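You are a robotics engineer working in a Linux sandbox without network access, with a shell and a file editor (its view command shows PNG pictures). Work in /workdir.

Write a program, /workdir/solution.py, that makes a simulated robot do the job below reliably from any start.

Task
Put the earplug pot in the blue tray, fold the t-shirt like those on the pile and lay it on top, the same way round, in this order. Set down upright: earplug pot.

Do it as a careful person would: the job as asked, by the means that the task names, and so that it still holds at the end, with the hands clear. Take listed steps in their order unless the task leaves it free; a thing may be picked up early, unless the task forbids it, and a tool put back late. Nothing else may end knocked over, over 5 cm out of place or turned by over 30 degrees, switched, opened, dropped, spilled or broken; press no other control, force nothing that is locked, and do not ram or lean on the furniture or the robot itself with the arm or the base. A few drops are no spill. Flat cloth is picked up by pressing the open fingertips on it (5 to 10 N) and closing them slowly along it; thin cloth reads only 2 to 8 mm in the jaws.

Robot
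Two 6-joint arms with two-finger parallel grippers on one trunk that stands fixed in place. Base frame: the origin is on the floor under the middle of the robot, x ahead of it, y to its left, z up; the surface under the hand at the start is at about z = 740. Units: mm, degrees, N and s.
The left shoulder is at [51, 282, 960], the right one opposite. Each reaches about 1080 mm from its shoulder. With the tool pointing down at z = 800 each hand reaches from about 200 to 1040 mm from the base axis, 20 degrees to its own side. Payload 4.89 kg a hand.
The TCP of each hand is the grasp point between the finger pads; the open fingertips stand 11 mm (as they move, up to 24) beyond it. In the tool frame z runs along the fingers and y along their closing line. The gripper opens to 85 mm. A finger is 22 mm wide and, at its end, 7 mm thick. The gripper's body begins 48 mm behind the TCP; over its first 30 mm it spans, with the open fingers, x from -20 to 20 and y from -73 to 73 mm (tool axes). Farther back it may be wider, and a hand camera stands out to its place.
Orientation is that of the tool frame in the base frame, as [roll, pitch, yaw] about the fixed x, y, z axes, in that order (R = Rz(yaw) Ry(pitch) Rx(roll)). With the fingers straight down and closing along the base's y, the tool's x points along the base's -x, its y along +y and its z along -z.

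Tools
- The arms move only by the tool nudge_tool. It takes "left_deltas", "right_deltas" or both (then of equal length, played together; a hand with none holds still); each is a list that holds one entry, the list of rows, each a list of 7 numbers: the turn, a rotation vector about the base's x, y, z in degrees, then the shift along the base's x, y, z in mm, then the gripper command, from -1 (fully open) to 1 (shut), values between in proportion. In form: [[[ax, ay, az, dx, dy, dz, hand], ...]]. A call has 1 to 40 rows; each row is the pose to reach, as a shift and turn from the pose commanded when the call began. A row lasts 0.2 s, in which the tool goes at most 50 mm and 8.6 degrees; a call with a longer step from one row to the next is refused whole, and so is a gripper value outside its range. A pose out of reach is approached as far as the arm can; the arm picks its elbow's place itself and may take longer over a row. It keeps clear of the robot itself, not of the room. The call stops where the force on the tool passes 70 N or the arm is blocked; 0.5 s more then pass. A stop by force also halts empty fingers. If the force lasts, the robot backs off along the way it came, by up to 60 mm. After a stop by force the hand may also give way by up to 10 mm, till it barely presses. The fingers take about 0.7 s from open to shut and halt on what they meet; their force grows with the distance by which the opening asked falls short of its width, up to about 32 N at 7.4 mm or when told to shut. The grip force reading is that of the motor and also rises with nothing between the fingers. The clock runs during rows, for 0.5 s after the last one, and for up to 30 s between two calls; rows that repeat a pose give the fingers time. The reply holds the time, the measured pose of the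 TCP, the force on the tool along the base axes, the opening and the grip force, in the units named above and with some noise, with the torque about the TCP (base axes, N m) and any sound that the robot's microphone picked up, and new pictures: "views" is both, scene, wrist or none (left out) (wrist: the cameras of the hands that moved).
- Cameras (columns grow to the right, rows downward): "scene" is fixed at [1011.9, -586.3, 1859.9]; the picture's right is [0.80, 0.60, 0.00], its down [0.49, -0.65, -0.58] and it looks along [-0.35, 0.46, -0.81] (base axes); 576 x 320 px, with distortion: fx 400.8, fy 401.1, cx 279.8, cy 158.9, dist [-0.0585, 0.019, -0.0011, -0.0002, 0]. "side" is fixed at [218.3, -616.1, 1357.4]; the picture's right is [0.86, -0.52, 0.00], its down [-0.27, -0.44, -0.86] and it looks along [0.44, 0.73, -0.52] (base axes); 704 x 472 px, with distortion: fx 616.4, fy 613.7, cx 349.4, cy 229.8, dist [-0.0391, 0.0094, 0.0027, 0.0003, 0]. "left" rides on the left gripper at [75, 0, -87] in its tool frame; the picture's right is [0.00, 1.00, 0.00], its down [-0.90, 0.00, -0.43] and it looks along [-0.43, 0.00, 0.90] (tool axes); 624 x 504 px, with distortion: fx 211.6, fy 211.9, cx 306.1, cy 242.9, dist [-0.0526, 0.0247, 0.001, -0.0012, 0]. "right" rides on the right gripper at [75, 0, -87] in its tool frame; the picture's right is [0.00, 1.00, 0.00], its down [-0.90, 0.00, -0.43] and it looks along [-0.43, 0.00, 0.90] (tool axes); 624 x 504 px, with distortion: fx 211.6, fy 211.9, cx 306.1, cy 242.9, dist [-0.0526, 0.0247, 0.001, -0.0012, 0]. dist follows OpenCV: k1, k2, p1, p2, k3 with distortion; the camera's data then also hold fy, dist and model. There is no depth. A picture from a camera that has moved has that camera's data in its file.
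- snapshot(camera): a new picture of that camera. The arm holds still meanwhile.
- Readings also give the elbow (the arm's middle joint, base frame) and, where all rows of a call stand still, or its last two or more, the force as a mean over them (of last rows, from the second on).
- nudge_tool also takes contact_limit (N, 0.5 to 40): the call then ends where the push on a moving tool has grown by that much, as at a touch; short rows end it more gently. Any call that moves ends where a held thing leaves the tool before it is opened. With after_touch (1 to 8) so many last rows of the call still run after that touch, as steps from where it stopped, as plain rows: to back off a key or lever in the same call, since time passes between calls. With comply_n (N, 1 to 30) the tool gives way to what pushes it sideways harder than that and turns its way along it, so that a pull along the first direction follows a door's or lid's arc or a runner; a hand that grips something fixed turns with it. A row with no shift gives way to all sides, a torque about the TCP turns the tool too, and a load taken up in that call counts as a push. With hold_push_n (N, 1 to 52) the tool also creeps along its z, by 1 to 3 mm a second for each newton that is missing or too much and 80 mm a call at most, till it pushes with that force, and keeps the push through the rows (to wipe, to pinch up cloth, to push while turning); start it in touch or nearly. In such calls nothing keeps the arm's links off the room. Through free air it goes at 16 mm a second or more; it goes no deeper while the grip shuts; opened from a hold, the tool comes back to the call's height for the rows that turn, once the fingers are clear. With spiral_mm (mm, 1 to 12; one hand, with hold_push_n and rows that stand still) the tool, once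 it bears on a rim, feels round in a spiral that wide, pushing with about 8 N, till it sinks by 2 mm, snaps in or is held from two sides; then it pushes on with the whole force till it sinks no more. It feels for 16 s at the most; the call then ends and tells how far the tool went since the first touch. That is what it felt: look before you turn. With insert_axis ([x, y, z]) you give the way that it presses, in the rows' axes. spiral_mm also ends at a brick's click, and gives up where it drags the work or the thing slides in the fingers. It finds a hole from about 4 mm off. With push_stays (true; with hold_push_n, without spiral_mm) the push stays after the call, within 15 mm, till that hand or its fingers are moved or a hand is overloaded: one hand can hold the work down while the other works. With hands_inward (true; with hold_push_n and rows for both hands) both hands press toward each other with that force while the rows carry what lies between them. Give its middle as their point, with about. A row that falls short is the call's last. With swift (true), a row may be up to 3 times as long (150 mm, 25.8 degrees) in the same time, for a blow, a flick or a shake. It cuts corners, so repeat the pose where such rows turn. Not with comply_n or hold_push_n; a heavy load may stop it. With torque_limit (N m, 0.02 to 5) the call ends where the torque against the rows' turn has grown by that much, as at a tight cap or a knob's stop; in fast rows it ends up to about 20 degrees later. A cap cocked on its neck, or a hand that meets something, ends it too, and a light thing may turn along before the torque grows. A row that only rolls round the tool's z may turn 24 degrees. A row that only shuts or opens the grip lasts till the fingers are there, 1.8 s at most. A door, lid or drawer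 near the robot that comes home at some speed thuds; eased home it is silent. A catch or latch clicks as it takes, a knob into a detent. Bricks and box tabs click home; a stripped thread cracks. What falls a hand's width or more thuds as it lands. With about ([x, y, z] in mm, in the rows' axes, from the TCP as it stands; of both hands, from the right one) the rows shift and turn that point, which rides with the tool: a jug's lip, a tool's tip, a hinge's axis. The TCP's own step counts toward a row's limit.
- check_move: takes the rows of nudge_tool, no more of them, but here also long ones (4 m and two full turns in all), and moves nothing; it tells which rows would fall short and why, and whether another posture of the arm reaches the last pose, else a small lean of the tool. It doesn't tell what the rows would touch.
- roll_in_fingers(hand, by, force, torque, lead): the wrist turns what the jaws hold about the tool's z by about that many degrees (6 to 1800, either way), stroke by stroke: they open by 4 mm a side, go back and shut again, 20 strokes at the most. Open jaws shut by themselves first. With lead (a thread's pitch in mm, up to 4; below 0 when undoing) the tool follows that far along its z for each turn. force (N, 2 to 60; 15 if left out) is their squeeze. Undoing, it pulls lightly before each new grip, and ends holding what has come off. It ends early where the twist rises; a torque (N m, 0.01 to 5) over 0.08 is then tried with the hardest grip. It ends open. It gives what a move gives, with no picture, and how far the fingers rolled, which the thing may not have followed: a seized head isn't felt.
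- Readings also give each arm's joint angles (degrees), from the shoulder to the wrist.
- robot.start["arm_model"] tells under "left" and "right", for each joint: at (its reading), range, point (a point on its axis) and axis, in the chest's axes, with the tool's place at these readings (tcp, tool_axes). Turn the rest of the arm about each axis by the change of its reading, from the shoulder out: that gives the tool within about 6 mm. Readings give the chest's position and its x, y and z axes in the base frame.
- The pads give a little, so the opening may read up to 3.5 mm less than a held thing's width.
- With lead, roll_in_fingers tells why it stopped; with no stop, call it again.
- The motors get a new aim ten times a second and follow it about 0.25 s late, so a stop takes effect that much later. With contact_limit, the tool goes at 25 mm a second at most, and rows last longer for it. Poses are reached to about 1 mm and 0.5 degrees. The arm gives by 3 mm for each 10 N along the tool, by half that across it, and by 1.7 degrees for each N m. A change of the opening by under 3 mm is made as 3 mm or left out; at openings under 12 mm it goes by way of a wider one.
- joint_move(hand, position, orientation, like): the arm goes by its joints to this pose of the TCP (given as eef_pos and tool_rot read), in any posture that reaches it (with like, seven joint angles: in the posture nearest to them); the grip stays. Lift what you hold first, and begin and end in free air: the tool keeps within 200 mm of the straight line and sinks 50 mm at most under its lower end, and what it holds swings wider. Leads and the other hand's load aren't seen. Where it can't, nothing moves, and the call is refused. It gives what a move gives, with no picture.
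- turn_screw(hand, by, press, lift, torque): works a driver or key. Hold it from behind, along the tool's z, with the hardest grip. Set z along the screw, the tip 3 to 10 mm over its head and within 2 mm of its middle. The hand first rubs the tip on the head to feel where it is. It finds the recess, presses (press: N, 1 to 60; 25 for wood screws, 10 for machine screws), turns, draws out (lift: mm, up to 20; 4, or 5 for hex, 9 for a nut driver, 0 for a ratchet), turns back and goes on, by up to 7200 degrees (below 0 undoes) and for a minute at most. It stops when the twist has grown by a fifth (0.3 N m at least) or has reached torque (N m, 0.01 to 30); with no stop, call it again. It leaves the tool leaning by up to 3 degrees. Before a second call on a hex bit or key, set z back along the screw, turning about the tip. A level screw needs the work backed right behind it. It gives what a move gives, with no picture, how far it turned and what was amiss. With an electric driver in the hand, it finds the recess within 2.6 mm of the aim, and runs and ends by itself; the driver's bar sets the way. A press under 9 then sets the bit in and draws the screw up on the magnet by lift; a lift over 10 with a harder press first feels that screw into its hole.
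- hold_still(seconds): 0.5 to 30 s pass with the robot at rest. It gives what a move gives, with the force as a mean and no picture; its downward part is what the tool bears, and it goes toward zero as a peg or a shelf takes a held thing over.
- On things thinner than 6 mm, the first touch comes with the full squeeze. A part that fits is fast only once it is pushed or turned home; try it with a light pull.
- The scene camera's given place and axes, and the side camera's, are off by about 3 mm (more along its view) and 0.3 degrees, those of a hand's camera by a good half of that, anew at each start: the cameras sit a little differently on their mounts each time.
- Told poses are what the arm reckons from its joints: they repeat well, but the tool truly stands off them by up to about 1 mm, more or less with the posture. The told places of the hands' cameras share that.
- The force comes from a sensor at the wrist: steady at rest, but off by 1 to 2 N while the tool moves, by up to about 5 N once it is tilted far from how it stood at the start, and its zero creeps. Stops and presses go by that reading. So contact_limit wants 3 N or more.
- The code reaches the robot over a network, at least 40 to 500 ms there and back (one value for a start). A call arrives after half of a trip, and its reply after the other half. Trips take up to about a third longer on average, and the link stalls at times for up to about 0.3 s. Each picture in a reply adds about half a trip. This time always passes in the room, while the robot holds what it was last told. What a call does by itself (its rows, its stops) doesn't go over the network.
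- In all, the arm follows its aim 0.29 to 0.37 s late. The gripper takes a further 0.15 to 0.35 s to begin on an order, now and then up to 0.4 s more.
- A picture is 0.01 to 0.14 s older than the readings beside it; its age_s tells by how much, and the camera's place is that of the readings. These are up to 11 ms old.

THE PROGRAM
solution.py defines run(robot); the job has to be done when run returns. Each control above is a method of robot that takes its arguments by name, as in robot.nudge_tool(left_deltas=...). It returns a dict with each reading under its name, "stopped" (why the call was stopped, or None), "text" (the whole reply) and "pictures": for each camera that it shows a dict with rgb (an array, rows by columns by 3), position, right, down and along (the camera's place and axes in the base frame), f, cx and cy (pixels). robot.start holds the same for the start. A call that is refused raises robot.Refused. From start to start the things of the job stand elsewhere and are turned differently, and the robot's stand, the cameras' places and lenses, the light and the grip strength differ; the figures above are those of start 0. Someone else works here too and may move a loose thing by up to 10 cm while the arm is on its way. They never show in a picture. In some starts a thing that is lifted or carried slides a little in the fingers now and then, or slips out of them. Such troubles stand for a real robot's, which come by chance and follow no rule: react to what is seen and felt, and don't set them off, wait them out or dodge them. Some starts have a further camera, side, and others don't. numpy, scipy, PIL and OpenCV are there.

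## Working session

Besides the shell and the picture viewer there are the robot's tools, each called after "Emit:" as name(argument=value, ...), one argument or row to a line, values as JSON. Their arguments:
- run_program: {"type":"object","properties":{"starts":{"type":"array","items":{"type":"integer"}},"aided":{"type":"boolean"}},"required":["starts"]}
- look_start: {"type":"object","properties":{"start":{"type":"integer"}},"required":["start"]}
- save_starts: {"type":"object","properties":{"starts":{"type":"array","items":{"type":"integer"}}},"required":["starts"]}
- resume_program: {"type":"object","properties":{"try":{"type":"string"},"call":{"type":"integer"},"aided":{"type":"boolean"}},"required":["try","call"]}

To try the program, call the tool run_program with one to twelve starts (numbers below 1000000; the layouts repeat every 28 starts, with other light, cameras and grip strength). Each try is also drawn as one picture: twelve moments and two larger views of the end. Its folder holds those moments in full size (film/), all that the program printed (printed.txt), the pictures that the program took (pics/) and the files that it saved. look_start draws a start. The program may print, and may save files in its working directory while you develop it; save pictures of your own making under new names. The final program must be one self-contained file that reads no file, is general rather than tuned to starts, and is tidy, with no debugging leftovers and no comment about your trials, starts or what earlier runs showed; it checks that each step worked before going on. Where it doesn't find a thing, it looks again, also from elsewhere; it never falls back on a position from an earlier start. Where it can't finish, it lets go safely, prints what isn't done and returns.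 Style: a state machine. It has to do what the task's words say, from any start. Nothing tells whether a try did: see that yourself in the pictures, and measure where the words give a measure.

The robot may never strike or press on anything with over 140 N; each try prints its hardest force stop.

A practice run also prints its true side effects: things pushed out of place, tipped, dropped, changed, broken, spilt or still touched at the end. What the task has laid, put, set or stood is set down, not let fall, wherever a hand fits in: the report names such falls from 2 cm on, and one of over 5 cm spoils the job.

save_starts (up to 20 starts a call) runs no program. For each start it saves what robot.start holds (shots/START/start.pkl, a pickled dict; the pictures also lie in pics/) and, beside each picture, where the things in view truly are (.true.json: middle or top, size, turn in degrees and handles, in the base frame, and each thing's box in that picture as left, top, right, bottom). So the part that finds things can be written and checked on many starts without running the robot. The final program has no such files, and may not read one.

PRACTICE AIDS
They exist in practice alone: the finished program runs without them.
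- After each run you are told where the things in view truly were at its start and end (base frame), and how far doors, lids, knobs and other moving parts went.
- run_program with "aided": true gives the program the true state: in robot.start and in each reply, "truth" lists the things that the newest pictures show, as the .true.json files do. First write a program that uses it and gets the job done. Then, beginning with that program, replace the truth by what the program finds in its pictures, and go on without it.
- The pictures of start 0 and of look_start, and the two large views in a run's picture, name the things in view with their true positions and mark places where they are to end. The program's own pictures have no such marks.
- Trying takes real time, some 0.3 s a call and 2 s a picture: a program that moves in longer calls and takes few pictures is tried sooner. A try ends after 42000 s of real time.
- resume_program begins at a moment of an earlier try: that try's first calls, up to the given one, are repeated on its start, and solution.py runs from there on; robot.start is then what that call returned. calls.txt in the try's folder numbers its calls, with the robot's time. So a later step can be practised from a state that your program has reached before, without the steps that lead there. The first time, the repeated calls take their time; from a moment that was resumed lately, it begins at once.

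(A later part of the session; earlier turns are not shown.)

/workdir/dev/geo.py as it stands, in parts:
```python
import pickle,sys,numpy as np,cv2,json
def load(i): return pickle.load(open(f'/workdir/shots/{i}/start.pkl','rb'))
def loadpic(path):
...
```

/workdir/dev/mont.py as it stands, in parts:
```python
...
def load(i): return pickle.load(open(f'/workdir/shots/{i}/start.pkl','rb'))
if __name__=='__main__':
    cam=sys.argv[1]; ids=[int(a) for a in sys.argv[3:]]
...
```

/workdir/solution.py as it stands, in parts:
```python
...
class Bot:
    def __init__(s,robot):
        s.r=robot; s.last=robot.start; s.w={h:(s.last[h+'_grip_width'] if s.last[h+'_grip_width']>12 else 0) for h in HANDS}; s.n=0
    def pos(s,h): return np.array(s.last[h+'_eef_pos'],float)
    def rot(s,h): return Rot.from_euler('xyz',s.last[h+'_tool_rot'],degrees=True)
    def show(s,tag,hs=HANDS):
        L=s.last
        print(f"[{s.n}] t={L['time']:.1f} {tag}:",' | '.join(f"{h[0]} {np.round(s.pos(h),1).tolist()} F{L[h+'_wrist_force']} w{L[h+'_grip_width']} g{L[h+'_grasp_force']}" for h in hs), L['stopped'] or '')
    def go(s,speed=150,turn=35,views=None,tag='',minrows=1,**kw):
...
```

View /workdir/dev/o.png

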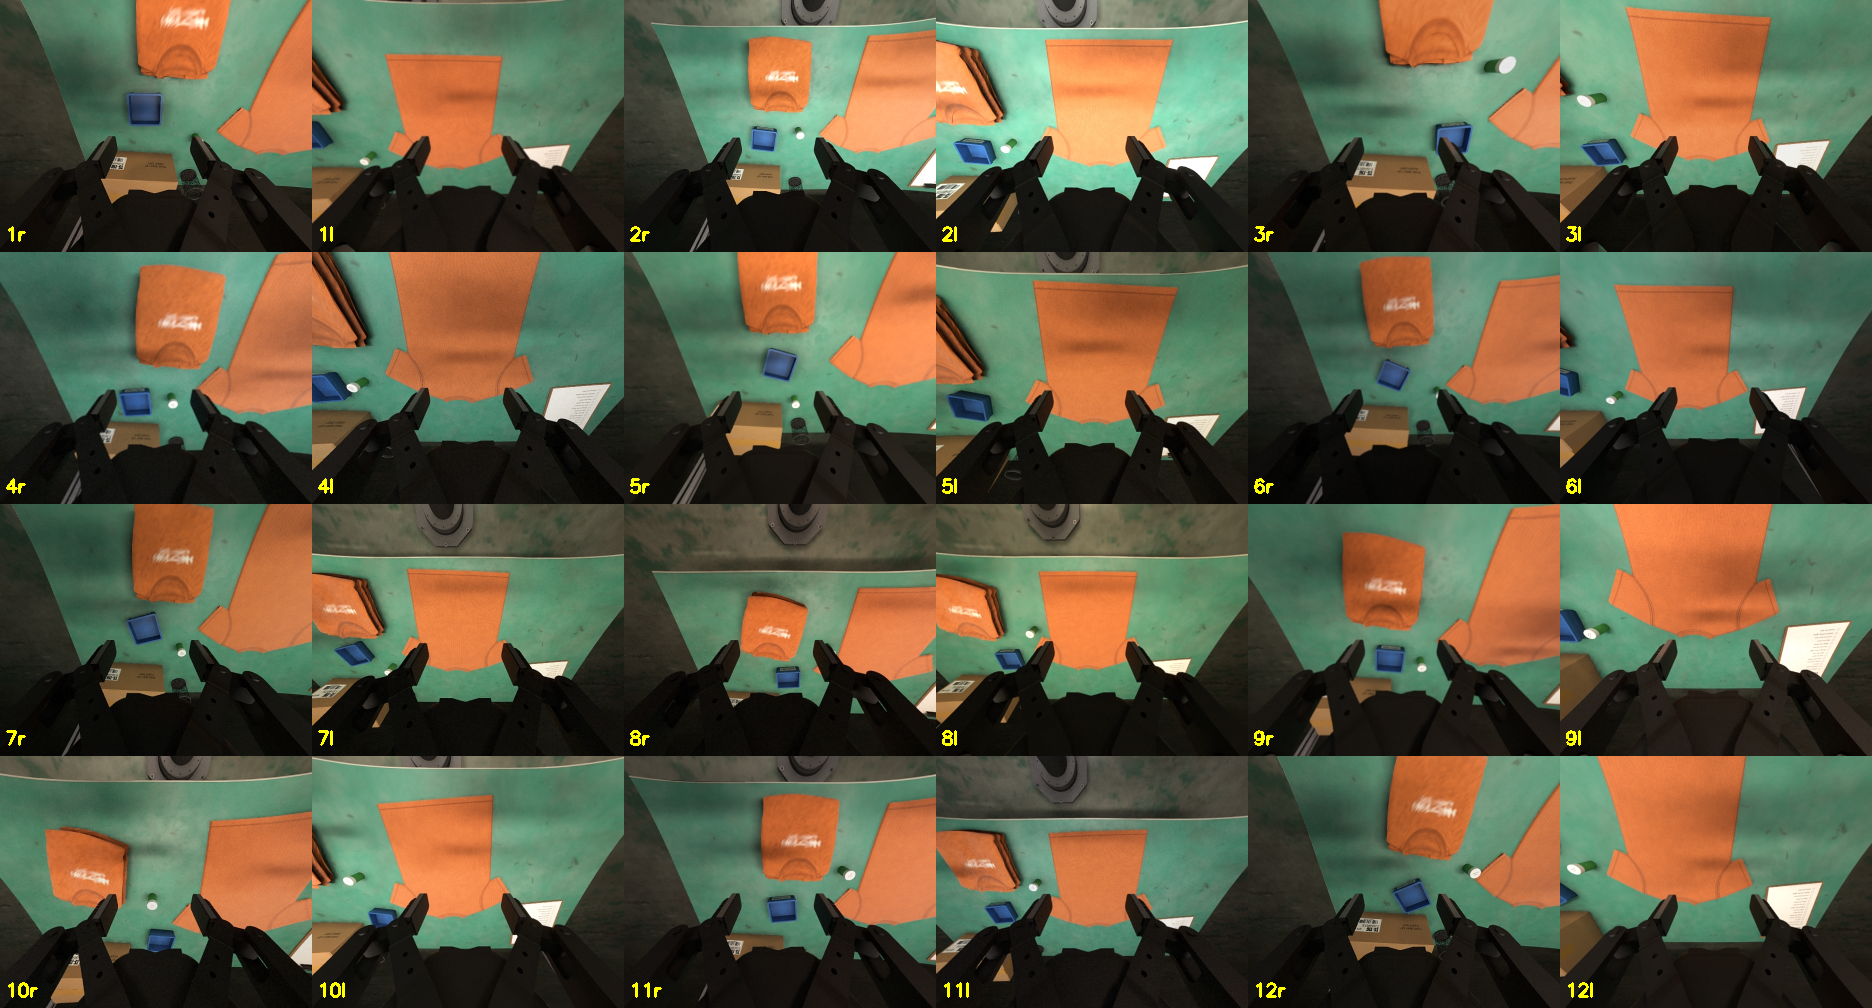

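```bash
cd /workdir/dev; cat > vis.py <<'E'
import cv2
import numpy as np
from scipy.spatial import cKDTree
from scipy.spatial.transform import Rotation

TABLE_Z = 740.0


def unit(v):
    v = np.asarray(v, float)
    return v / np.linalg.norm(v)


def heading(degrees):
    return np.array([np.cos(np.radians(degrees)), np.sin(np.radians(degrees))])


def bearing(v):
    return float(np.degrees(np.arctan2(v[1], v[0])))


def wrap(degrees, period=360.0):
    return (degrees + period / 2) % period - period / 2


class Frame:
    """A place and direction on the bench: u runs along it, v to its left."""

    def __init__(self, origin, yaw):
        self.origin, self.yaw = np.array(origin[:2], float), float(yaw)
        self.axes = np.array([heading(yaw), heading(yaw + 90)])

    def local(self, xy):
        return (np.asarray(xy, float)[..., :2] - self.origin) @ self.axes.T

    def world(self, uv):
        return self.origin + np.asarray(uv, float) @ self.axes

    def moved(self, uv, turn=0.0):
        return Frame(self.world(uv), self.yaw + turn)


def lens(pic):
    matrix = np.array([[pic["f"], 0, pic["cx"]], [0, pic.get("fy", pic["f"]), pic["cy"]], [0, 0, 1.0]])
    return matrix, np.array(pic.get("dist", np.zeros(5)), float)


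def camera_axes(pic):
    return np.array([pic["right"], pic["down"], pic["along"]], float)


def rays(pic, pixels):
    flat = cv2.undistortPoints(np.asarray(pixels, np.float64).reshape(-1, 1, 2), *lens(pic))[:, 0]
    return np.c_[flat, np.ones(len(flat))] @ camera_axes(pic)


def on_level(pic, pixels, z):
    """Where the pixels' rays meet the level z."""
    d, eye = rays(pic, pixels), np.asarray(pic["position"], float)
    return eye[:2] + d[:, :2] * ((z - eye[2]) / np.minimum(d[:, 2], -0.05))[:, None]


def to_pixels(pic, points):
    seen = (np.asarray(points, float).reshape(-1, 3) - pic["position"]) @ camera_axes(pic).T
    seen[:, 2] = np.maximum(seen[:, 2], 1.0)
    return cv2.projectPoints(seen, np.zeros(3), np.zeros(3), *lens(pic))[0][:, 0]


def area(outline):
    return abs(cv2.contourArea(outline.astype(np.float32)))


def centroid(outline):
    m = cv2.moments(outline.astype(np.float32))
    return np.array([m["m10"], m["m01"]]) / m["m00"]


def resample(outline, step=2.0):
    ring = np.vstack([outline, outline[:1]])
    run = np.r_[0, np.cumsum(np.linalg.norm(np.diff(ring, axis=0), axis=1))]
    at = np.arange(0, run[-1], step)
    return np.c_[np.interp(at, run, ring[:, 0]), np.interp(at, run, ring[:, 1])]


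def fit_line(x, y):
    """Robust y = slope * x + offset."""
    weight = np.ones(len(x))
    for _ in range(8):
        line = np.polyfit(x, y, 1, w=weight)
        weight = 1 / np.sqrt(1 + ((y - np.polyval(line, x)) / 2.0) ** 2)
    return line


def cloth_contours(pic):
    """Pixel contours of the cloth-coloured patches of a picture."""
    rgb = cv2.GaussianBlur(pic["rgb"].astype(np.float32), (0, 0), 0.7)
    excess = rgb[..., 0] - rgb[..., 1]
    ratio = excess / (rgb[..., 0] + rgb[..., 1] + 20)
    core = (ratio > 0.2) & (excess > 30)
    core = cv2.morphologyEx(core.astype(np.uint8), cv2.MORPH_OPEN, np.ones((5, 5), np.uint8))
    if core.sum() < 200:
        return []
    level = 0.25 * np.median(excess[core > 0])
    zoom = dict(dsize=None, fx=2, fy=2, interpolation=cv2.INTER_LINEAR)
    near = cv2.resize(cv2.dilate(core, np.ones((15, 15), np.uint8)), **zoom) > 0
    mask = ((cv2.resize(excess, **zoom) > level) & near).astype(np.uint8)
    mask = cv2.morphologyEx(mask, cv2.MORPH_CLOSE, np.ones((3, 3), np.uint8))
    contours = cv2.findContours(mask, cv2.RETR_EXTERNAL, cv2.CHAIN_APPROX_NONE)[0]
    return [c[:, 0] / 2.0 - 0.25 for c in contours if cv2.contourArea(c) > 2000]


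def cloth_outlines(pic, z):
    return [resample(on_level(pic, c, z)) for c in cloth_contours(pic)]


def nearest_outline(pic, z, xy):
    outlines = [o for o in cloth_outlines(pic, z) if area(o) > 15000]
    return min(outlines, key=lambda o: np.linalg.norm(centroid(o) - xy)) if outlines else None


class FlatShirt:
    """The spread shirt in its own frame, whose origin is the middle of the hem."""

    def __init__(self, outline):
        middle, tree = centroid(outline), cKDTree(outline)

        def asymmetry(yaw):
            frame = Frame(middle, yaw)
            return tree.query(frame.world(frame.local(outline[::6]) * [1, -1]))[0].mean()

        frame = Frame(middle, min(np.arange(0, 180, 3.0), key=asymmetry))
        uv = frame.local(outline)
        if uv[np.abs(uv[:, 1]).argmax(), 0] < 0:
            frame = frame.moved((0, 0), 180)
        for _ in range(2):
            u, v = frame.local(outline).T
            share = (u - u.min()) / np.ptp(u)
            body = (share > 0.08) & (share < 0.45)
            left, right = (fit_line(u[body & side], v[body & side]) for side in (v > 0, v < 0))
            slope, offset = (left + right) / 2
            hem = np.median(u[(share < 0.06) & (np.abs(v) < 0.8 * left[1])])
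            frame = frame.moved((hem, offset + slope * hem), np.degrees(np.arctan(slope)))
        self.frame, self.shape = frame, frame.local(outline)
        self.asymmetry = asymmetry(frame.yaw)
        self.half_width = float(left[1] - right[1]) / 2
        self.length = float(self.shape[:, 0].max())
        self.cuffs = {side: self.cuff(side) for side in (1, -1)}

    def cuff(self, side):
        """The upper and the lower corner of a sleeve's opening."""
        sleeve = self.shape[side * self.shape[:, 1] > self.half_width + 12]
        return sleeve[(sleeve @ [0.2, side]).argmax()], sleeve[(sleeve @ [-1.0, 0.15 * side]).argmax()]

    def follow(self, outline, keep):
        """Moves the frame so that the kept part of the shape lies on the outline; gives the misfit."""
        part, tree = self.shape[keep][::2], cKDTree(outline)
        for scale in (30, 30, 20, 20, 10, 10, 6, 6, 4, 4, 4, 3, 3, 3):
            points = self.frame.world(part)
            gap, index = tree.query(points)
            along = np.roll(outline, -3, 0)[index] - np.roll(outline, 3, 0)[index]
            normal = along[:, ::-1] * [1, -1] / (np.linalg.norm(along, axis=1, keepdims=True) + 1e-9)
            arm = points - self.frame.origin
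            rows = np.c_[normal, arm[:, 0] * normal[:, 1] - arm[:, 1] * normal[:, 0]]
            weight = 1 / (1 + (gap / scale) ** 2)
            error = np.sum((outline[index] - points) * normal, 1)
            step = np.linalg.lstsq(rows * weight[:, None], error * weight, rcond=None)[0]
            self.frame = Frame(self.frame.origin + step[:2], self.frame.yaw + np.degrees(step[2]))
        return float(np.median(gap))


def box_of(outline, yaw):
    """The frame (at the middle, nearest to yaw), length and width of a roughly square patch."""
    frame = Frame(centroid(outline), yaw + wrap(cv2.minAreaRect(outline.astype(np.float32))[2] - yaw, 90))
    for _ in range(2):
        u, v = frame.local(outline).T
        flank = np.abs(u - (u.max() + u.min()) / 2) < 0.36 * np.ptp(u)
        left, right = (fit_line(u[flank & side], v[flank & side]) for side in (v > 0, v < 0))
        slope, offset = (left + right) / 2
        end = np.abs(v) < 0.4 * (left[1] - right[1])
        back, front = np.percentile(u[end & (u < 0)], 25), np.percentile(u[end & (u > 0)], 75)
        frame = frame.moved(((back + front) / 2, offset), np.degrees(np.arctan(slope)))
    return frame, float(front - back), float(left[1] - right[1])
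E
python3 - <<'E'
from vis import *
import geo,json,time
for i in range(14):
    d=geo.load(i); p=d['pictures']['left']
    t0=time.time()
    o=max(cloth_outlines(p,742.5),key=area)
    t1=time.time()
    T=[t for t in json.load(open(f'../shots/{i}/pics/000_left.true.json'))['things'] if 'neck' in t][0]
    c=np.array(T['own_corners'])[:,:2]
    try:
        s=FlatShirt(o)
        print(i,np.round(s.frame.origin-(c[0]+c[1])/2,1),round(s.frame.yaw-bearing(c[1]-c[0])+90,2),round(s.half_width,1),round(s.length,1),round(s.asymmetry,1),np.round(s.cuffs[1]).tolist(),np.round(s.cuffs[-1]).tolist(),round(t1-t0,3),round(time.time()-t1,3))
    except Exception as e: print(i,e)
E
```

```text
0 [13.1  0.3] 0.03 182.3 481.2 3.6 [[360.0, 281.0], [262.0, 220.0]] [[362.0, -280.0], [263.0, -219.0]] 0.025 0.009
1 [-0.1  2.6] -0.07 179.7 490.5 17.8 [[389.0, 254.0], [277.0, 215.0]] [[372.0, -276.0], [277.0, -216.0]] 0.008 0.01
2 attempt to get argmax of an empty sequence
3 [2.2 0.3] 360.07 178.9 491.1 8.3 [[374.0, 276.0], [276.0, 215.0]] [[372.0, -275.0], [276.0, -215.0]] 0.006 0.009
4 [34.3 -0.8] 359.87 181.5 460.7 4.5 [[340.0, 280.0], [243.0, 219.0]] [[341.0, -280.0], [245.0, -220.0]] 0.007 0.008
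5 [ 0.5 -0.5] 359.9 180.4 494.1 8.6 [[377.0, 278.0], [279.0, 219.0]] [[377.0, -277.0], [279.0, -216.0]] 0.007 0.01
6 [-1.9  2. ] -0.08 180.2 494.5 12.7 [[375.0, 278.0], [279.0, 218.0]] [[374.0, -278.0], [279.0, -219.0]] 0.007 0.01
7 [ 1.4 -0.5] 359.71 182.1 499.7 12.0 [[408.0, 237.0], [281.0, 219.0]] [[382.0, -280.0], [283.0, -220.0]] 0.007 0.009
8 [0.6 3.4] -0.41 180.4 493.2 5.2 [[324.0, 249.0], [278.0, 217.0]] [[355.0, -265.0], [280.0, -219.0]] 0.006 0.009
9 [130.6  -7.6] 360.01 180.5 362.6 4.8 [[242.0, 279.0], [144.0, 219.0]] [[242.0, -279.0], [145.0, -219.0]] 0.008 0.008
10 [-0.1 -0.5] -0.16 181.5 496.6 14.0 [[362.0, 269.0], [280.0, 219.0]] [[378.0, -279.0], [280.0, -218.0]] 0.007 0.01
11 [-0.7 -0.6] -0.1 181.6 496.1 15.0 [[377.0, 280.0], [281.0, 220.0]] [[393.0, -256.0], [281.0, -217.0]] 0.008 0.01
12 [34.5 -2.1] 360.07 180.5 463.8 7.2 [[343.0, 279.0], [246.0, 218.0]] [[344.0, -279.0], [246.0, -219.0]] 0.006 0.008
13 [-1.8 -1.6] 0.01 181.5 495.2 1.6 [[377.0, 277.0], [280.0, 219.0]] [[379.0, -278.0], [281.0, -219.0]] 0.006 0.008
```

```bash
cd /workdir/dev; cat > mot.py <<'E'


HANDS = ("left", "right")
SHOULDER_AXIS = {"left": np.array([60.0, 420.0]), "right": np.array([60.0, -420.0])}
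OPEN = 85.0
TIP = 24.0


def attitude(yaw=0.0, lean=(0.0, 0.0)):
    """Fingers down, closing across yaw; lean (degrees, as a level vector) is where they point."""
    upright = Rotation.from_euler("xyz", [180, 0, 180 + yaw], degrees=True)
    return Rotation.from_rotvec(np.radians([lean[1], -lean[0], 0.0])) * upright


class Way:
    """A waypoint of one hand: the place of the shut fingertips, the attitude and the opening."""

    def __init__(self, xy, z, turn, width):
        self.tip, self.turn, self.width = np.array([xy[0], xy[1], z], float), turn, float(width)

    @property
    def tcp(self):
        return self.tip - self.turn.apply([0, 0, TIP])

    def but(self, xy=None, z=None, turn=None, width=None, shift=(0, 0, 0)):
        way = Way(self.tip if xy is None else xy, self.tip[2] if z is None else z,
                  self.turn if turn is None else turn, self.width if width is None else width)
        way.tip += shift
        return way

    def towards(self, other, share):
        swing = Rotation.from_rotvec((other.turn * self.turn.inv()).as_rotvec() * share)
        tip = self.tip + (other.tip - self.tip) * share
        return Way(tip, tip[2], swing * self.turn, self.width + (other.width - self.width) * share)


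class Arms:
    """Both arms, moved through waypoints."""

    def __init__(self, robot):
        self.robot, self.reply = robot, robot.start
        self.asked = {h: (self.width(h) if self.grip(h) < 8 else 0.0) for h in HANDS}

    def width(self, hand):
        return float(self.reply[hand + "_grip_width"])

    def grip(self, hand):
        return float(self.reply[hand + "_grasp_force"])

    def force(self, hand):
        return np.array(self.reply[hand + "_wrist_force"], float)

    def now(self, hand):
        turn = Rotation.from_euler("xyz", self.reply[hand + "_tool_rot"], degrees=True)
        tip = np.array(self.reply[hand + "_eef_pos"], float) + turn.apply([0, 0, TIP])
        return Way(tip, tip[2], turn, self.asked[hand])

    def steps(self, paths, speed, spin, grip_speed):
        at = {h: self.now(h) for h in paths}
        steps = {h: [] for h in paths}
        for k in range(max(map(len, paths.values()))):
            goal = {h: path[min(k, len(path) - 1)] for h, path in paths.items()}
            seconds = max(max(np.linalg.norm(goal[h].tcp - at[h].tcp) / speed,
                              np.degrees((goal[h].turn * at[h].turn.inv()).magnitude()) / spin,
                              abs(goal[h].width - at[h].width) / grip_speed) for h in paths)
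            count = max(1, int(np.ceil(seconds / 0.2 - 0.02)))
            for h in paths:
                steps[h] += [at[h].towards(goal[h], (i + 1) / count) for i in range(count)]
            at = goal
        return steps

    @staticmethod
    def rows(start, steps):
        return [[[*map(float, np.degrees((s.turn * start.turn.inv()).as_rotvec())), *map(float, s.tcp - start.tcp),
                  float(np.clip(1 - 2 * s.width / OPEN, -1, 1))] for s in steps]]

    def move(self, paths, speed=230.0, spin=40.0, grip_speed=120.0, views=None, tag="", **options):
        """Plays the hands' waypoints together; gives the reason for a stop, or None."""
        steps = self.steps(paths, speed, spin, grip_speed)
        start = {h: self.now(h) for h in paths}
        total = len(steps[next(iter(paths))])
        for first in range(0, total, 40):
            part = {h: s[first:first + 40] for h, s in steps.items()}
            call = {h + "_deltas": self.rows(start[h], part[h]) for h in paths}
            if views and first + 40 >= total:
                call["views"] = views
            self.reply = self.robot.nudge_tool(**call, **options)
            start = {h: part[h][-1] for h in paths}
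            self.asked.update({h: start[h].width for h in paths})
            trace(self, tag, start)
            if self.reply["stopped"]:
                break
        return self.reply["stopped"]

    def picture(self, camera):
        return self.robot.snapshot(camera=camera)["pictures"][camera]
E
cat > dbg.py <<'E'


import time as _time
_T0 = _time.time()
def trace(arms, tag, goal):
    r = arms.reply
    print(f"t={r['time']:.1f} ({_time.time()-_T0:.0f}) {tag}:", " | ".join(
        f"{h[0]} {np.round(arms.now(h).tip).astype(int).tolist()} d{np.round(arms.now(h).tip - goal[h].tip, 1).tolist()} F{r[h + '_wrist_force']} w{arms.width(h)} g{arms.grip(h)}" for h in goal),
        r["stopped"] or "", *[l for l in r["text"].split("\n") if any(k in l for k in ("short", "reach", "sound", "clear", "heard"))], flush=True)
def truth(arms, name):
    return [t for t in arms.reply.get("truth", []) if t["name"] == name]
E
cat > e2.py <<'E'


def closing_yaw(outward, near):
    """The yaw nearest to near at which the jaws close along the bearing outward."""
    return near + wrap(outward + 90 - near, 180)


def look(arms, eye, height, park):
    turn = attitude()
    way = Way(eye + [75, 0], TABLE_Z + height - 87 - TIP, turn, OPEN)
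    l, r = arms.now('left'), arms.now('right')
    arms.move({'left': [l.but(z=max(l.tip[2], 830)), way], 'right': [r.but(z=max(r.tip[2], 830)), park]}, views='both', tag='look')
    return arms.reply['pictures']['left']


def pinch(arms, grips, opening, top, push=6):
    """grips: hand -> (inner pad xy, outward bearing, turn)"""
    paths, shut = {}, {}
    for h, (xy, out, turn) in grips.items():
        w = Way(xy + heading(out) * opening / 2, top + 2, turn, opening)
        paths[h] = [w.but(z=max(top + 70, 830)), w.but(z=top + 20), w]
    arms.move(paths, tag='above')
    for h, (xy, out, turn) in grips.items():
        w = arms.now(h)
        shut[h] = [w] * 5 + [w.but(shift=[*(-heading(out) * (opening / 2 - 2)), 0], width=0)] + [w.but(shift=[*(-heading(out) * (opening / 2 - 2)), 0], width=0)]
    arms.move(shut, grip_speed=22, hold_push_n=push, views='wrist', tag='pinch')


def side_fold(arms, shirt, side, F, var):
    fr = shirt.frame
    e, opening = 26, 34
    hi, lo = shirt.cuffs[side]
    along = unit(hi - lo)
    normal = np.array([-along[1], along[0]]) * side
    spots = {'left': (hi + (lo - hi) * 0.35 - normal * e, bearing(normal), 0, 0)}
    if var['hem'] == 'side':
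        spots['right'] = (np.array([20, side * (shirt.half_width - e)]), 90 * side, 0, 0)
    else:
        spots['right'] = (np.array([e, side * (shirt.half_width - 16)]), 180, 90, var['lean'])
    grips, yaws = {}, {}
    for h, (uv, out, near, lean) in spots.items():
        yaws[h] = closing_yaw(fr.yaw + out, near)
        grips[h] = (fr.world(uv), fr.yaw + out, attitude(yaws[h], fr.axes[1] * lean))
    pinch(arms, grips, opening, TABLE_Z + 3)
    halves = [{}, {}]
    for h, (uv, out, near, lean) in spots.items():
        d = side * uv[1] - F
        yaw_end = yaws[h] - 2 * wrap(yaws[h] - fr.yaw, 90)
        path = []
        for s in np.cos(np.linspace(0, np.pi, 15))[1:] * 0.5 + 0.5 * np.linspace(1, -1, 15)[1:]:
            t = (1 - s) / 2
            z = TABLE_Z + 3 + t * 9 + 0.95 * d * (1 - abs(s) ** 1.5)
            lean_t = lean + (side * var['roll'] if h == 'left' or var['hem'] == 'side' else var['roll2']) * t
            path.append(Way(fr.world((uv[0], side * (F + d * s + 6 * t))), z, attitude(yaws[h] + (yaw_end - yaws[h]) * t, fr.axes[1] * lean_t), 0))
        halves[0][h], halves[1][h] = path[:7], path[7:]
    arms.move({h: halves[0][h] + halves[1][h] for h in spots}, views='both', tag='fold')
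    paths = {}
    for h in spots:
        w = arms.now(h).but(width=26)
        paths[h] = [w, w, w, w.but(shift=[*(-side * fr.axes[1] * var['wipe']), 3]), w.but(shift=[*(-side * fr.axes[1] * (var['wipe'] + 10)), 50])]
    arms.move(paths, speed=80, grip_speed=70, tag='release')


def run(robot):
    arms = Arms(robot)
    A = abs(robot.start['left_eef_pos'][0] - 606.1) < 0.5
    variants = {-1: dict(hem='side', roll=0, wipe=30), 1: dict(hem='hem', lean=20, roll=0, roll2=25, wipe=30)} if A else {-1: dict(hem='side', roll=30, wipe=0), 1: dict(hem='side', roll=30, wipe=20)}
    o = max(cloth_outlines(robot.start['pictures']['left'], TABLE_Z + 3), key=area)
    eye = np.array([o[:, 0].max() - 310, centroid(o)[1]])
    park = Way((430, eye[1] - 400), 950, attitude(), OPEN)
    pic = look(arms, eye, 520, park)
    shirt = FlatShirt(nearest_outline(pic, TABLE_Z + 2.5, eye))
    print(shirt.frame.origin, shirt.frame.yaw, shirt.half_width, shirt.length, shirt.cuffs, shirt.asymmetry, truth(arms, 'small t-shirt'))
    side_fold(arms, shirt, -1, 106, variants[-1])
    pic = look(arms, eye, 520, park)
    o = nearest_outline(pic, TABLE_Z + 2.5, eye)
    print('misfit', shirt.follow(o, shirt.shape[:, 1] > -60), shirt.frame.origin, shirt.frame.yaw, truth(arms, 'small t-shirt'))
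    side_fold(arms, shirt, 1, 106, variants[1])
    pic = look(arms, eye, 520, park)
    print(truth(arms, 'small t-shirt'))
E
cat > fake.py <<'E'
"""Kinematic stand-in for the robot, to catch coding errors and row limits before a slow try."""
import sys,importlib.util,numpy as np,pickle
from scipy.spatial.transform import Rotation as R
class Fake:
    class Refused(Exception): pass
    def __init__(s,i,pics=None):
        s.start=pickle.load(open(f'/workdir/shots/{i}/start.pkl','rb')); s.st=dict(s.start); s.pics=pics; s.n=0
    def reply(s): 
        d=dict(s.st); d['text']=''; d['stopped']=None
        if s.pics: d['pictures']=s.pics(s)
        return d
    def nudge_tool(s,views=None,**k):
        n=None; s.n+=1
        for h in ('left','right'):
            if h+'_deltas' not in k: continue
            rows=np.array(k[h+'_deltas'][0]); assert 1<=len(rows)<=40 and rows.shape[1]==7; assert n in (None,len(rows)); n=len(rows)
            f=3 if k.get('swift') else 1
            prev=np.zeros(7)
            for r in rows:
                assert np.linalg.norm(r[3:6]-prev[3:6])<=50*f,('step',r,prev)
                assert np.degrees((R.from_rotvec(r[:3],degrees=True)*R.from_rotvec(prev[:3],degrees=True).inv()).magnitude())<=8.6*f,'turn'
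                prev=r
            s.st[h+'_eef_pos']=list(np.round(np.array(s.st[h+'_eef_pos'])+r[3:6],1))
            s.st[h+'_tool_rot']=list((R.from_rotvec(r[:3],degrees=True)*R.from_euler('xyz',s.st[h+'_tool_rot'],degrees=True)).as_euler('xyz',degrees=True))
            s.st[h+'_grip_width']=round(max(3.5,(1-r[6])*42.5),1); s.st[h+'_grasp_force']=21 if r[6]>.95 else 0
        s.st['time']+=n*.2+.8
        return s.reply()
    def snapshot(s,camera): s.st['time']+=.3; return s.reply()
    def hold_still(s,seconds): s.st['time']+=seconds; return s.reply()
    def check_move(s,**k): return s.reply()
def load(path='/workdir/solution.py'):
    sp=importlib.util.spec_from_file_location('sol',path); m=importlib.util.module_from_spec(sp); sp.loader.exec_module(m); return m
if __name__=='__main__':
    load().run(Fake(int(sys.argv[1])))
E
cat vis.py mot.py dbg.py e2.py > ../solution.py; python3 fake.py 13 | cut -c1-250; python3 fake.py 0 | cut -c1-250 | tail -7
```

```text
t=2.0 (0) look: l [687, 159, 1149] d[0.0, 0.0, 0.0] F[0.0, 0.0, 0.0] w85.0 g0.0 | r [430, -241, 950] d[0.0, 0.0, 0.0] F[0.0, 0.0, 0.0] w85.0 g0.0 
[427.16528404 157.88413793] 0.3214897508998189 181.45908282971237 495.18422646971743 {1: (array([376.8937589 , 277.26035858]), array([279.96103446, 219.34495002])), -1: (array([ 378.50310529, -278.25006021]), array([ 280.56552703, -218.64532241]))} 1
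t=5.2 (0) above: l [778, -90, 745] d[0.0, -0.0, 0.0] F[0.0, 0.0, 0.0] w34.0 g0.0 | r [448, -14, 745] d[-0.0, -0.0, 0.0] F[0.0, 0.0, 0.0] w34.0 g0.0 
t=8.8 (0) pinch: l [785, -77, 745] d[-0.0, 0.0, 0.0] F[0.0, 0.0, 0.0] w3.5 g21.0 | r [448, 1, 745] d[-0.0, 0.0, 0.0] F[0.0, 0.0, 0.0] w3.5 g21.0 
t=12.4 (0) fold: l [785, 177, 752] d[-0.0, 0.0, 0.0] F[0.0, 0.0, 0.0] w3.5 g21.0 | r [447, 96, 752] d[-0.0, 0.0, 0.0] F[0.0, 0.0, 0.0] w3.5 g21.0 
t=14.8 (0) release: l [785, 187, 802] d[-0.0, 0.0, 0.0] F[0.0, 0.0, 0.0] w26.0 g0.0 | r [447, 106, 802] d[-0.0, 0.0, 0.0] F[0.0, 0.0, 0.0] w26.0 g0.0 
t=17.6 (0) look: l [687, 159, 1149] d[0.0, 0.0, 0.0] F[0.0, 0.0, 0.0] w85.0 g0.0 | r [430, -241, 950] d[0.0, 0.0, 0.0] F[0.0, 0.0, 0.0] w85.0 g0.0 
misfit 0.0 [427.16528404 157.88413793] 0.3214897508998151 []
t=21.6 (0) above: l [773, 409, 745] d[-0.0, 0.0, 0.0] F[0.0, 0.0, 0.0] w34.0 g0.0 | r [446, 330, 745] d[0.0, 0.0, 0.0] F[0.0, 0.0, 0.0] w34.0 g0.0 
t=25.2 (0) pinch: l [781, 396, 745] d[0.0, 0.0, 0.0] F[0.0, 0.0, 0.0] w3.5 g21.0 | r [446, 316, 745] d[0.0, -0.0, 0.0] F[0.0, 0.0, 0.0] w3.5 g21.0 
t=28.8 (0) fold: l [784, 143, 752] d[-0.0, -0.0, 0.0] F[0.0, 0.0, 0.0] w3.5 g21.0 | r [447, 220, 752] d[0.0, -0.0, 0.0] F[0.0, 0.0, 0.0] w3.5 g21.0 
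t=31.4 (0) release: l [784, 113, 802] d[0.0, -0.0, 0.0] F[0.0, 0.0, 0.0] w26.0 g0.0 | r [447, 190, 802] d[0.0, -0.0, 0.0] F[0.0, 0.0, 0.0] w26.0 g0.0 
t=34.4 (0) look: l [687, 159, 1149] d[0.0, 0.0, 0.0] F[0.0, 0.0, 0.0] w85.0 g0.0 | r [430, -241, 950] d[0.0, 0.0, 0.0] F[0.0, 0.0, 0.0] w85.0 g0.0 
[]
misfit 0.0 [341.05267763 237.31086872] 3.7977492619574673 []
t=21.6 (0) above: l [654, 511, 745] d[0.0, 0.0, 0.0] F[0.0, 0.0, 0.0] w34.0 g0.0 | r [339, 404, 745] d[0.0, -0.0, 0.0] F[0.0, 0.0, 0.0] w34.0 g0.0 
t=25.2 (0) pinch: l [663, 498, 745] d[0.0, -0.0, 0.0] F[0.0, 0.0, 0.0] w3.5 g21.0 | r [354, 405, 745] d[0.0, 0.0, 0.0] F[0.0, 0.0, 0.0] w3.5 g21.0 
t=28.8 (0) fold: l [681, 240, 752] d[0.0, -0.0, 0.0] F[0.0, 0.0, 0.0] w3.5 g21.0 | r [364, 291, 752] d[0.0, 0.0, 0.0] F[0.0, 0.0, 0.0] w3.5 g21.0 
t=31.4 (0) release: l [684, 200, 802] d[-0.0, 0.0, 0.0] F[0.0, 0.0, 0.0] w26.0 g0.0 | r [366, 251, 802] d[-0.0, 0.0, 0.0] F[0.0, 0.0, 0.0] w26.0 g0.0 
t=35.0 (0) look: l [589, 252, 1149] d[0.0, 0.0, 0.0] F[0.0, 0.0, 0.0] w85.0 g0.0 | r [430, -148, 950] d[0.0, 0.0, 0.0] F[0.0, 0.0, 0.0] w85.0 g0.0 
[]
```

Emit:
run_program(
  starts=[0,13],
  aided=true,
)

```text
start 0: the program ran to its end; ended at 40 s after 11 calls; force stops 0; side effects: none; picture: runs/003_start0/film.png
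truly, at the start (base frame, mm): earplug pot middle [800.0, -77.0, 766.0], turned -107.0 degrees; tray top [749.0, -209.0, 744.0], turned -67.0 degrees; small t-shirt middle [587.0, 254.0, 742.0], its own corners (two of the hem, then the upper outer ends) [[340.0, 55.0, 742.0], [316.0, 419.0, 742.0], [695.0, 537.0, 743.0], [732.0, -11.0, 743.0]], the middle of its top edge [810.0, 270.0, 742.0], 100% lying open; folded t-shirt middle [497.0, -256.0, 792.0], turned -84.0 degrees; folded t-shirt middle [504.0, -244.0, 771.0], turned -83.0 degrees; folded t-shirt middle [499.0, -253.0, 750.0], turned -85.0 degrees; blue tray middle [749.0, -209.0, 757.0], turned -67.0 degrees
truly, at the end (base frame, mm): earplug pot middle [800.0, -77.0, 766.0], turned -107.0 degrees; tray top [749.0, -209.0, 744.0], turned -67.0 degrees; small t-shirt middle [585.0, 232.0, 748.0], its own corners (two of the hem, then the upper outer ends) [[333.0, 171.0, 757.0], [342.0, 271.0, 764.0], [707.0, 205.0, 778.0], [712.0, 269.0, 758.0]], the middle of its top edge [807.0, 252.0, 742.0], 53% lying open; folded t-shirt middle [497.0, -256.0, 792.0], turned -84.0 degrees; folded t-shirt middle [504.0, -244.0, 771.0], turned -83.0 degrees; folded t-shirt middle [499.0, -253.0, 750.0], turned -85.0 degrees; blue tray middle [749.0, -209.0, 757.0], turned -67.0 degrees
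, 742.0], [340.0, 55.0, 742.0]], 'top_z': 747.0, 'own_corners': [[340.0, 55.0, 742.0], [316.0, 419.0, 742.0], [695.0, 537.0, 743.0], [732.0, -11.0, 743.0]], 'lies_open': 1.0, 'neck': [810.0, 270.0, 742.0]}]
t=5.3 (30) above: l [690, 8, 745] d[0.5, -0.7, 0.1] F[-0.2, -0.3, 0.2] w33.9 g0.0 | r [355, 64, 745] d[0.6, -0.5, 0.3] F[0.1, 0.3, 0.3] w34.3 g0.1 
t=8.9 (172) pinch: l [696, 21, 742] d[-0.2, -0.9, -3.0] F[-0.4, -1.6, 6.5] w2.8 g3.3 | r [354, 80, 742] d[0.4, 0.5, -3.2] F[0.1, -1.4, 5.3] w3.1 g31.6 
t=12.8 (404) fold: l [680, 279, 750] d[-0.5, 1.2, -2.4] F[0.2, -0.4, 0.8] w2.1 g31.8 | r [346, 176, 750] d[-0.6, 0.1, -2.0] F[0.2, -0.6, 2.5] w3.1 g31.7 
t=16.4 (531) release: l [677, 319, 799] d[0.3, -0.0, -0.2] F[-0.1, -0.2, 0.4] w25.5 g0.0 | r [344, 215, 800] d[0.0, -0.7, -0.3] F[0.1, -0.2, -0.2] w25.9 g0.0 
t=19.3 (548) look: l [588, 252, 1150] d[-0.5, -0.4, 0.5] F[0.2, 0.0, 0.4] w85.0 g0.1 | r [430, -147, 950] d[-0.4, 0.5, -0.2] F[-0.5, 0.2, 0.5] w85.0 g0.0 
misfit 0.7680305282992226 [322.4376845  232.27646669] 3.6250058886893473 [{'name': 'small t-shirt', 'centre': [583.0, 281.0, 745.0], 'corners': [[812.0, 179.0, 745.0], [695.0, 532.0, 742.0], [315.0, 415.0, 742.0], [334.0, 133.0, 753.0]], 'top_z': 778.0, 'own_corners': [[332.0, 190.0, 757.0], [315.0, 415.0, 742.0], [695.0, 532.0, 742.0], [710.0, 293.0, 762.0]], 'lies_open': 0.8, 'neck': [809.0, 264.0, 742.0]}]
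t=23.6 (566) above: l [655, 506, 744] d[0.8, 0.2, -0.6] F[0.1, -0.4, 0.8] w33.9 g0.0 | r [321, 399, 745] d[0.2, -0.0, 0.0] F[0.0, -0.2, 0.0] w33.9 g0.2 
t=27.2 (654) pinch: l [664, 495, 742] d[0.4, 0.9, -2.3] F[-0.9, 1.2, 5.0] w2.8 g4.3 | r [336, 401, 745] d[-0.1, 1.6, 0.4] F[-1.8, -1.3, 6.1] w2.4 g9.6 
t=31.1 (757) fold: l [680, 234, 750] d[-0.2, -0.8, -1.9] F[-0.7, 0.5, 2.2] w1.8 g31.8 | r [345, 286, 752] d[0.4, 0.4, 0.5] F[-0.5, 1.8, 8.1] w2.4 g9.8 
t=35.5 (873) release: l [683, 195, 800] d[-0.3, 0.4, -0.1] F[0.0, 0.0, 0.3] w25.5 g0.0 | r [348, 246, 798] d[0.1, -0.4, -4.8] F[-1.2, -0.4, -0.8] w26.2 g0.1 
t=39.4 (891) look: l [589, 252, 1149] d[0.0, -0.2, -0.4] F[-0.1, -0.1, 0.4] w85.0 g0.1 | r [429, -148, 950] d[-0.7, -0.5, 0.4] F[0.3, 0.0, 0.0] w85.0 g0.0 
[{'name': 'small t-shirt', 'centre': [585.0, 232.0, 748.0], 'corners': [[812.0, 166.0, 744.0], [794.0, 345.0, 750.0], [324.0, 288.0, 745.0], [337.0, 114.0, 753.0]], 'top_z': 782.0, 'own_corners': [[333.0, 171.0, 757.0], [342.0, 271.0, 764.0], [707.0, 205.0, 778.0], [712.0, 269.0, 758.0]], 'lies_open': 0.53, 'neck': [807.0, 252.0, 742.0]}]

start 13: the program ran to its end; ended at 41 s after 11 calls; force stops 0; side effects: none; picture: runs/003_start13/film.png
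truly, at the start (base frame, mm): earplug pot middle [827.0, -234.0, 766.0], turned 160.0 degrees; tray top [824.0, -369.0, 744.0], turned -78.0 degrees; small t-shirt middle [689.0, 161.0, 742.0], its own corners (two of the hem, then the upper outer ends) [[430.0, -23.0, 742.0], [428.0, 342.0, 742.0], [814.0, 436.0, 743.0], [817.0, -113.0, 742.0]], the middle of its top edge [913.0, 162.0, 742.0], 100% lying open; folded t-shirt middle [589.0, -362.0, 792.0], turned -92.0 degrees; folded t-shirt middle [593.0, -358.0, 771.0], turned -91.0 degrees; folded t-shirt middle [587.0, -366.0, 750.0], turned -93.0 degrees; blue tray middle [824.0, -369.0, 757.0], turned -78.0 degrees
truly, at the end (base frame, mm): earplug pot middle [827.0, -234.0, 766.0], turned 160.0 degrees; tray top [824.0, -369.0, 744.0], turned -78.0 degrees; small t-shirt middle [682.0, 136.0, 747.0], its own corners (two of the hem, then the upper outer ends) [[425.0, 92.0, 756.0], [430.0, 187.0, 756.0], [808.0, 92.0, 768.0], [810.0, 175.0, 748.0]], the middle of its top edge [904.0, 135.0, 742.0], 56% lying open; folded t-shirt middle [589.0, -362.0, 792.0], turned -92.0 degrees; folded t-shirt middle [593.0, -358.0, 771.0], turned -91.0 degrees; folded t-shirt middle [587.0, -366.0, 750.0], turned -93.0 degrees
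.0, 742.0], [430.0, -23.0, 742.0]], 'top_z': 747.0, 'own_corners': [[430.0, -23.0, 742.0], [428.0, 342.0, 742.0], [814.0, 436.0, 743.0], [817.0, -113.0, 742.0]], 'lies_open': 1.0, 'neck': [913.0, 162.0, 742.0]}]
t=5.8 (32) above: l [776, -92, 745] d[0.1, -0.4, -0.3] F[1.1, 1.0, 0.5] w34.5 g0.0 | r [446, -15, 746] d[-0.2, 0.3, 0.5] F[0.4, -0.1, 0.8] w34.1 g0.0 
t=9.4 (160) pinch: l [783, -79, 742] d[-0.1, -0.5, -2.5] F[0.2, -1.1, 6.3] w2.9 g12.3 | r [446, 0, 742] d[0.3, -0.3, -3.2] F[1.3, -1.3, 4.9] w3.2 g31.8 
t=13.3 (402) fold: l [783, 177, 749] d[0.0, 0.5, -3.2] F[0.2, -2.2, 0.7] w2.9 g12.6 | r [445, 95, 750] d[-0.2, 0.3, -2.1] F[0.4, -0.2, -0.6] w3.2 g31.7 
t=17.2 (536) release: l [783, 188, 798] d[-0.4, 0.2, -0.4] F[0.4, -1.0, -0.5] w25.6 g0.0 | r [445, 106, 800] d[-0.3, 0.2, 0.0] F[0.5, -0.1, -0.9] w26.4 g0.0 
t=21.0 (548) look: l [688, 159, 1150] d[0.5, 0.0, 0.6] F[1.2, 0.0, 0.4] w85.2 g0.0 | r [430, -241, 949] d[0.3, -0.1, -0.6] F[0.3, 0.1, 0.0] w85.2 g0.1 
misfit 0.9145733577196523 [423.97235756 152.4360124 ] 0.18093490287455596 [{'name': 'small t-shirt', 'centre': [686.0, 189.0, 744.0], 'corners': [[902.0, 68.0, 743.0], [814.0, 431.0, 742.0], [427.0, 336.0, 742.0], [429.0, 56.0, 753.0]], 'top_z': 765.0, 'own_corners': [[429.0, 106.0, 757.0], [427.0, 336.0, 742.0], [814.0, 431.0, 742.0], [809.0, 202.0, 759.0]], 'lies_open': 0.78, 'neck': [907.0, 162.0, 742.0]}]
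t=26.2 (577) above: l [772, 403, 745] d[0.1, 0.0, -0.1] F[1.2, 0.3, -0.1] w34.1 g0.0 | r [443, 326, 745] d[0.0, 0.4, 0.2] F[0.8, -0.1, 0.7] w34.1 g0.0 
t=29.9 (666) pinch: l [780, 391, 742] d[0.5, 0.2, -2.9] F[-0.4, 1.6, 5.8] w4.0 g31.8 | r [444, 312, 742] d[0.2, 1.2, -3.0] F[0.4, 1.6, 5.7] w2.9 g31.5 
t=33.7 (766) fold: l [781, 136, 750] d[-0.3, 0.0, -1.6] F[0.6, 3.1, 2.4] w3.6 g31.7 | r [444, 214, 750] d[-0.2, -1.2, -1.8] F[2.2, -0.6, 2.2] w2.9 g31.7 
t=37.5 (847) release: l [781, 106, 800] d[-0.0, 0.0, -0.8] F[2.1, 0.9, 1.0] w25.6 g0.1 | r [444, 183, 799] d[0.3, -0.4, -0.9] F[1.8, -0.8, 1.4] w25.6 g0.0 
t=40.5 (866) look: l [687, 158, 1149] d[-0.2, -0.4, -0.1] F[1.0, 0.0, -0.3] w85.2 g0.1 | r [430, -241, 950] d[-0.0, 0.6, -0.3] F[0.2, 0.1, -0.1] w85.2 g0.0 
[{'name': 'small t-shirt', 'centre': [682.0, 136.0, 747.0], 'corners': [[892.0, 34.0, 752.0], [900.0, 228.0, 751.0], [427.0, 243.0, 753.0], [424.0, 42.0, 752.0]], 'top_z': 774.0, 'own_corners': [[425.0, 92.0, 756.0], [430.0, 187.0, 756.0], [808.0, 92.0, 768.0], [810.0, 175.0, 748.0]], 'lies_open': 0.56, 'neck': [904.0, 135.0, 742.0]}]
```

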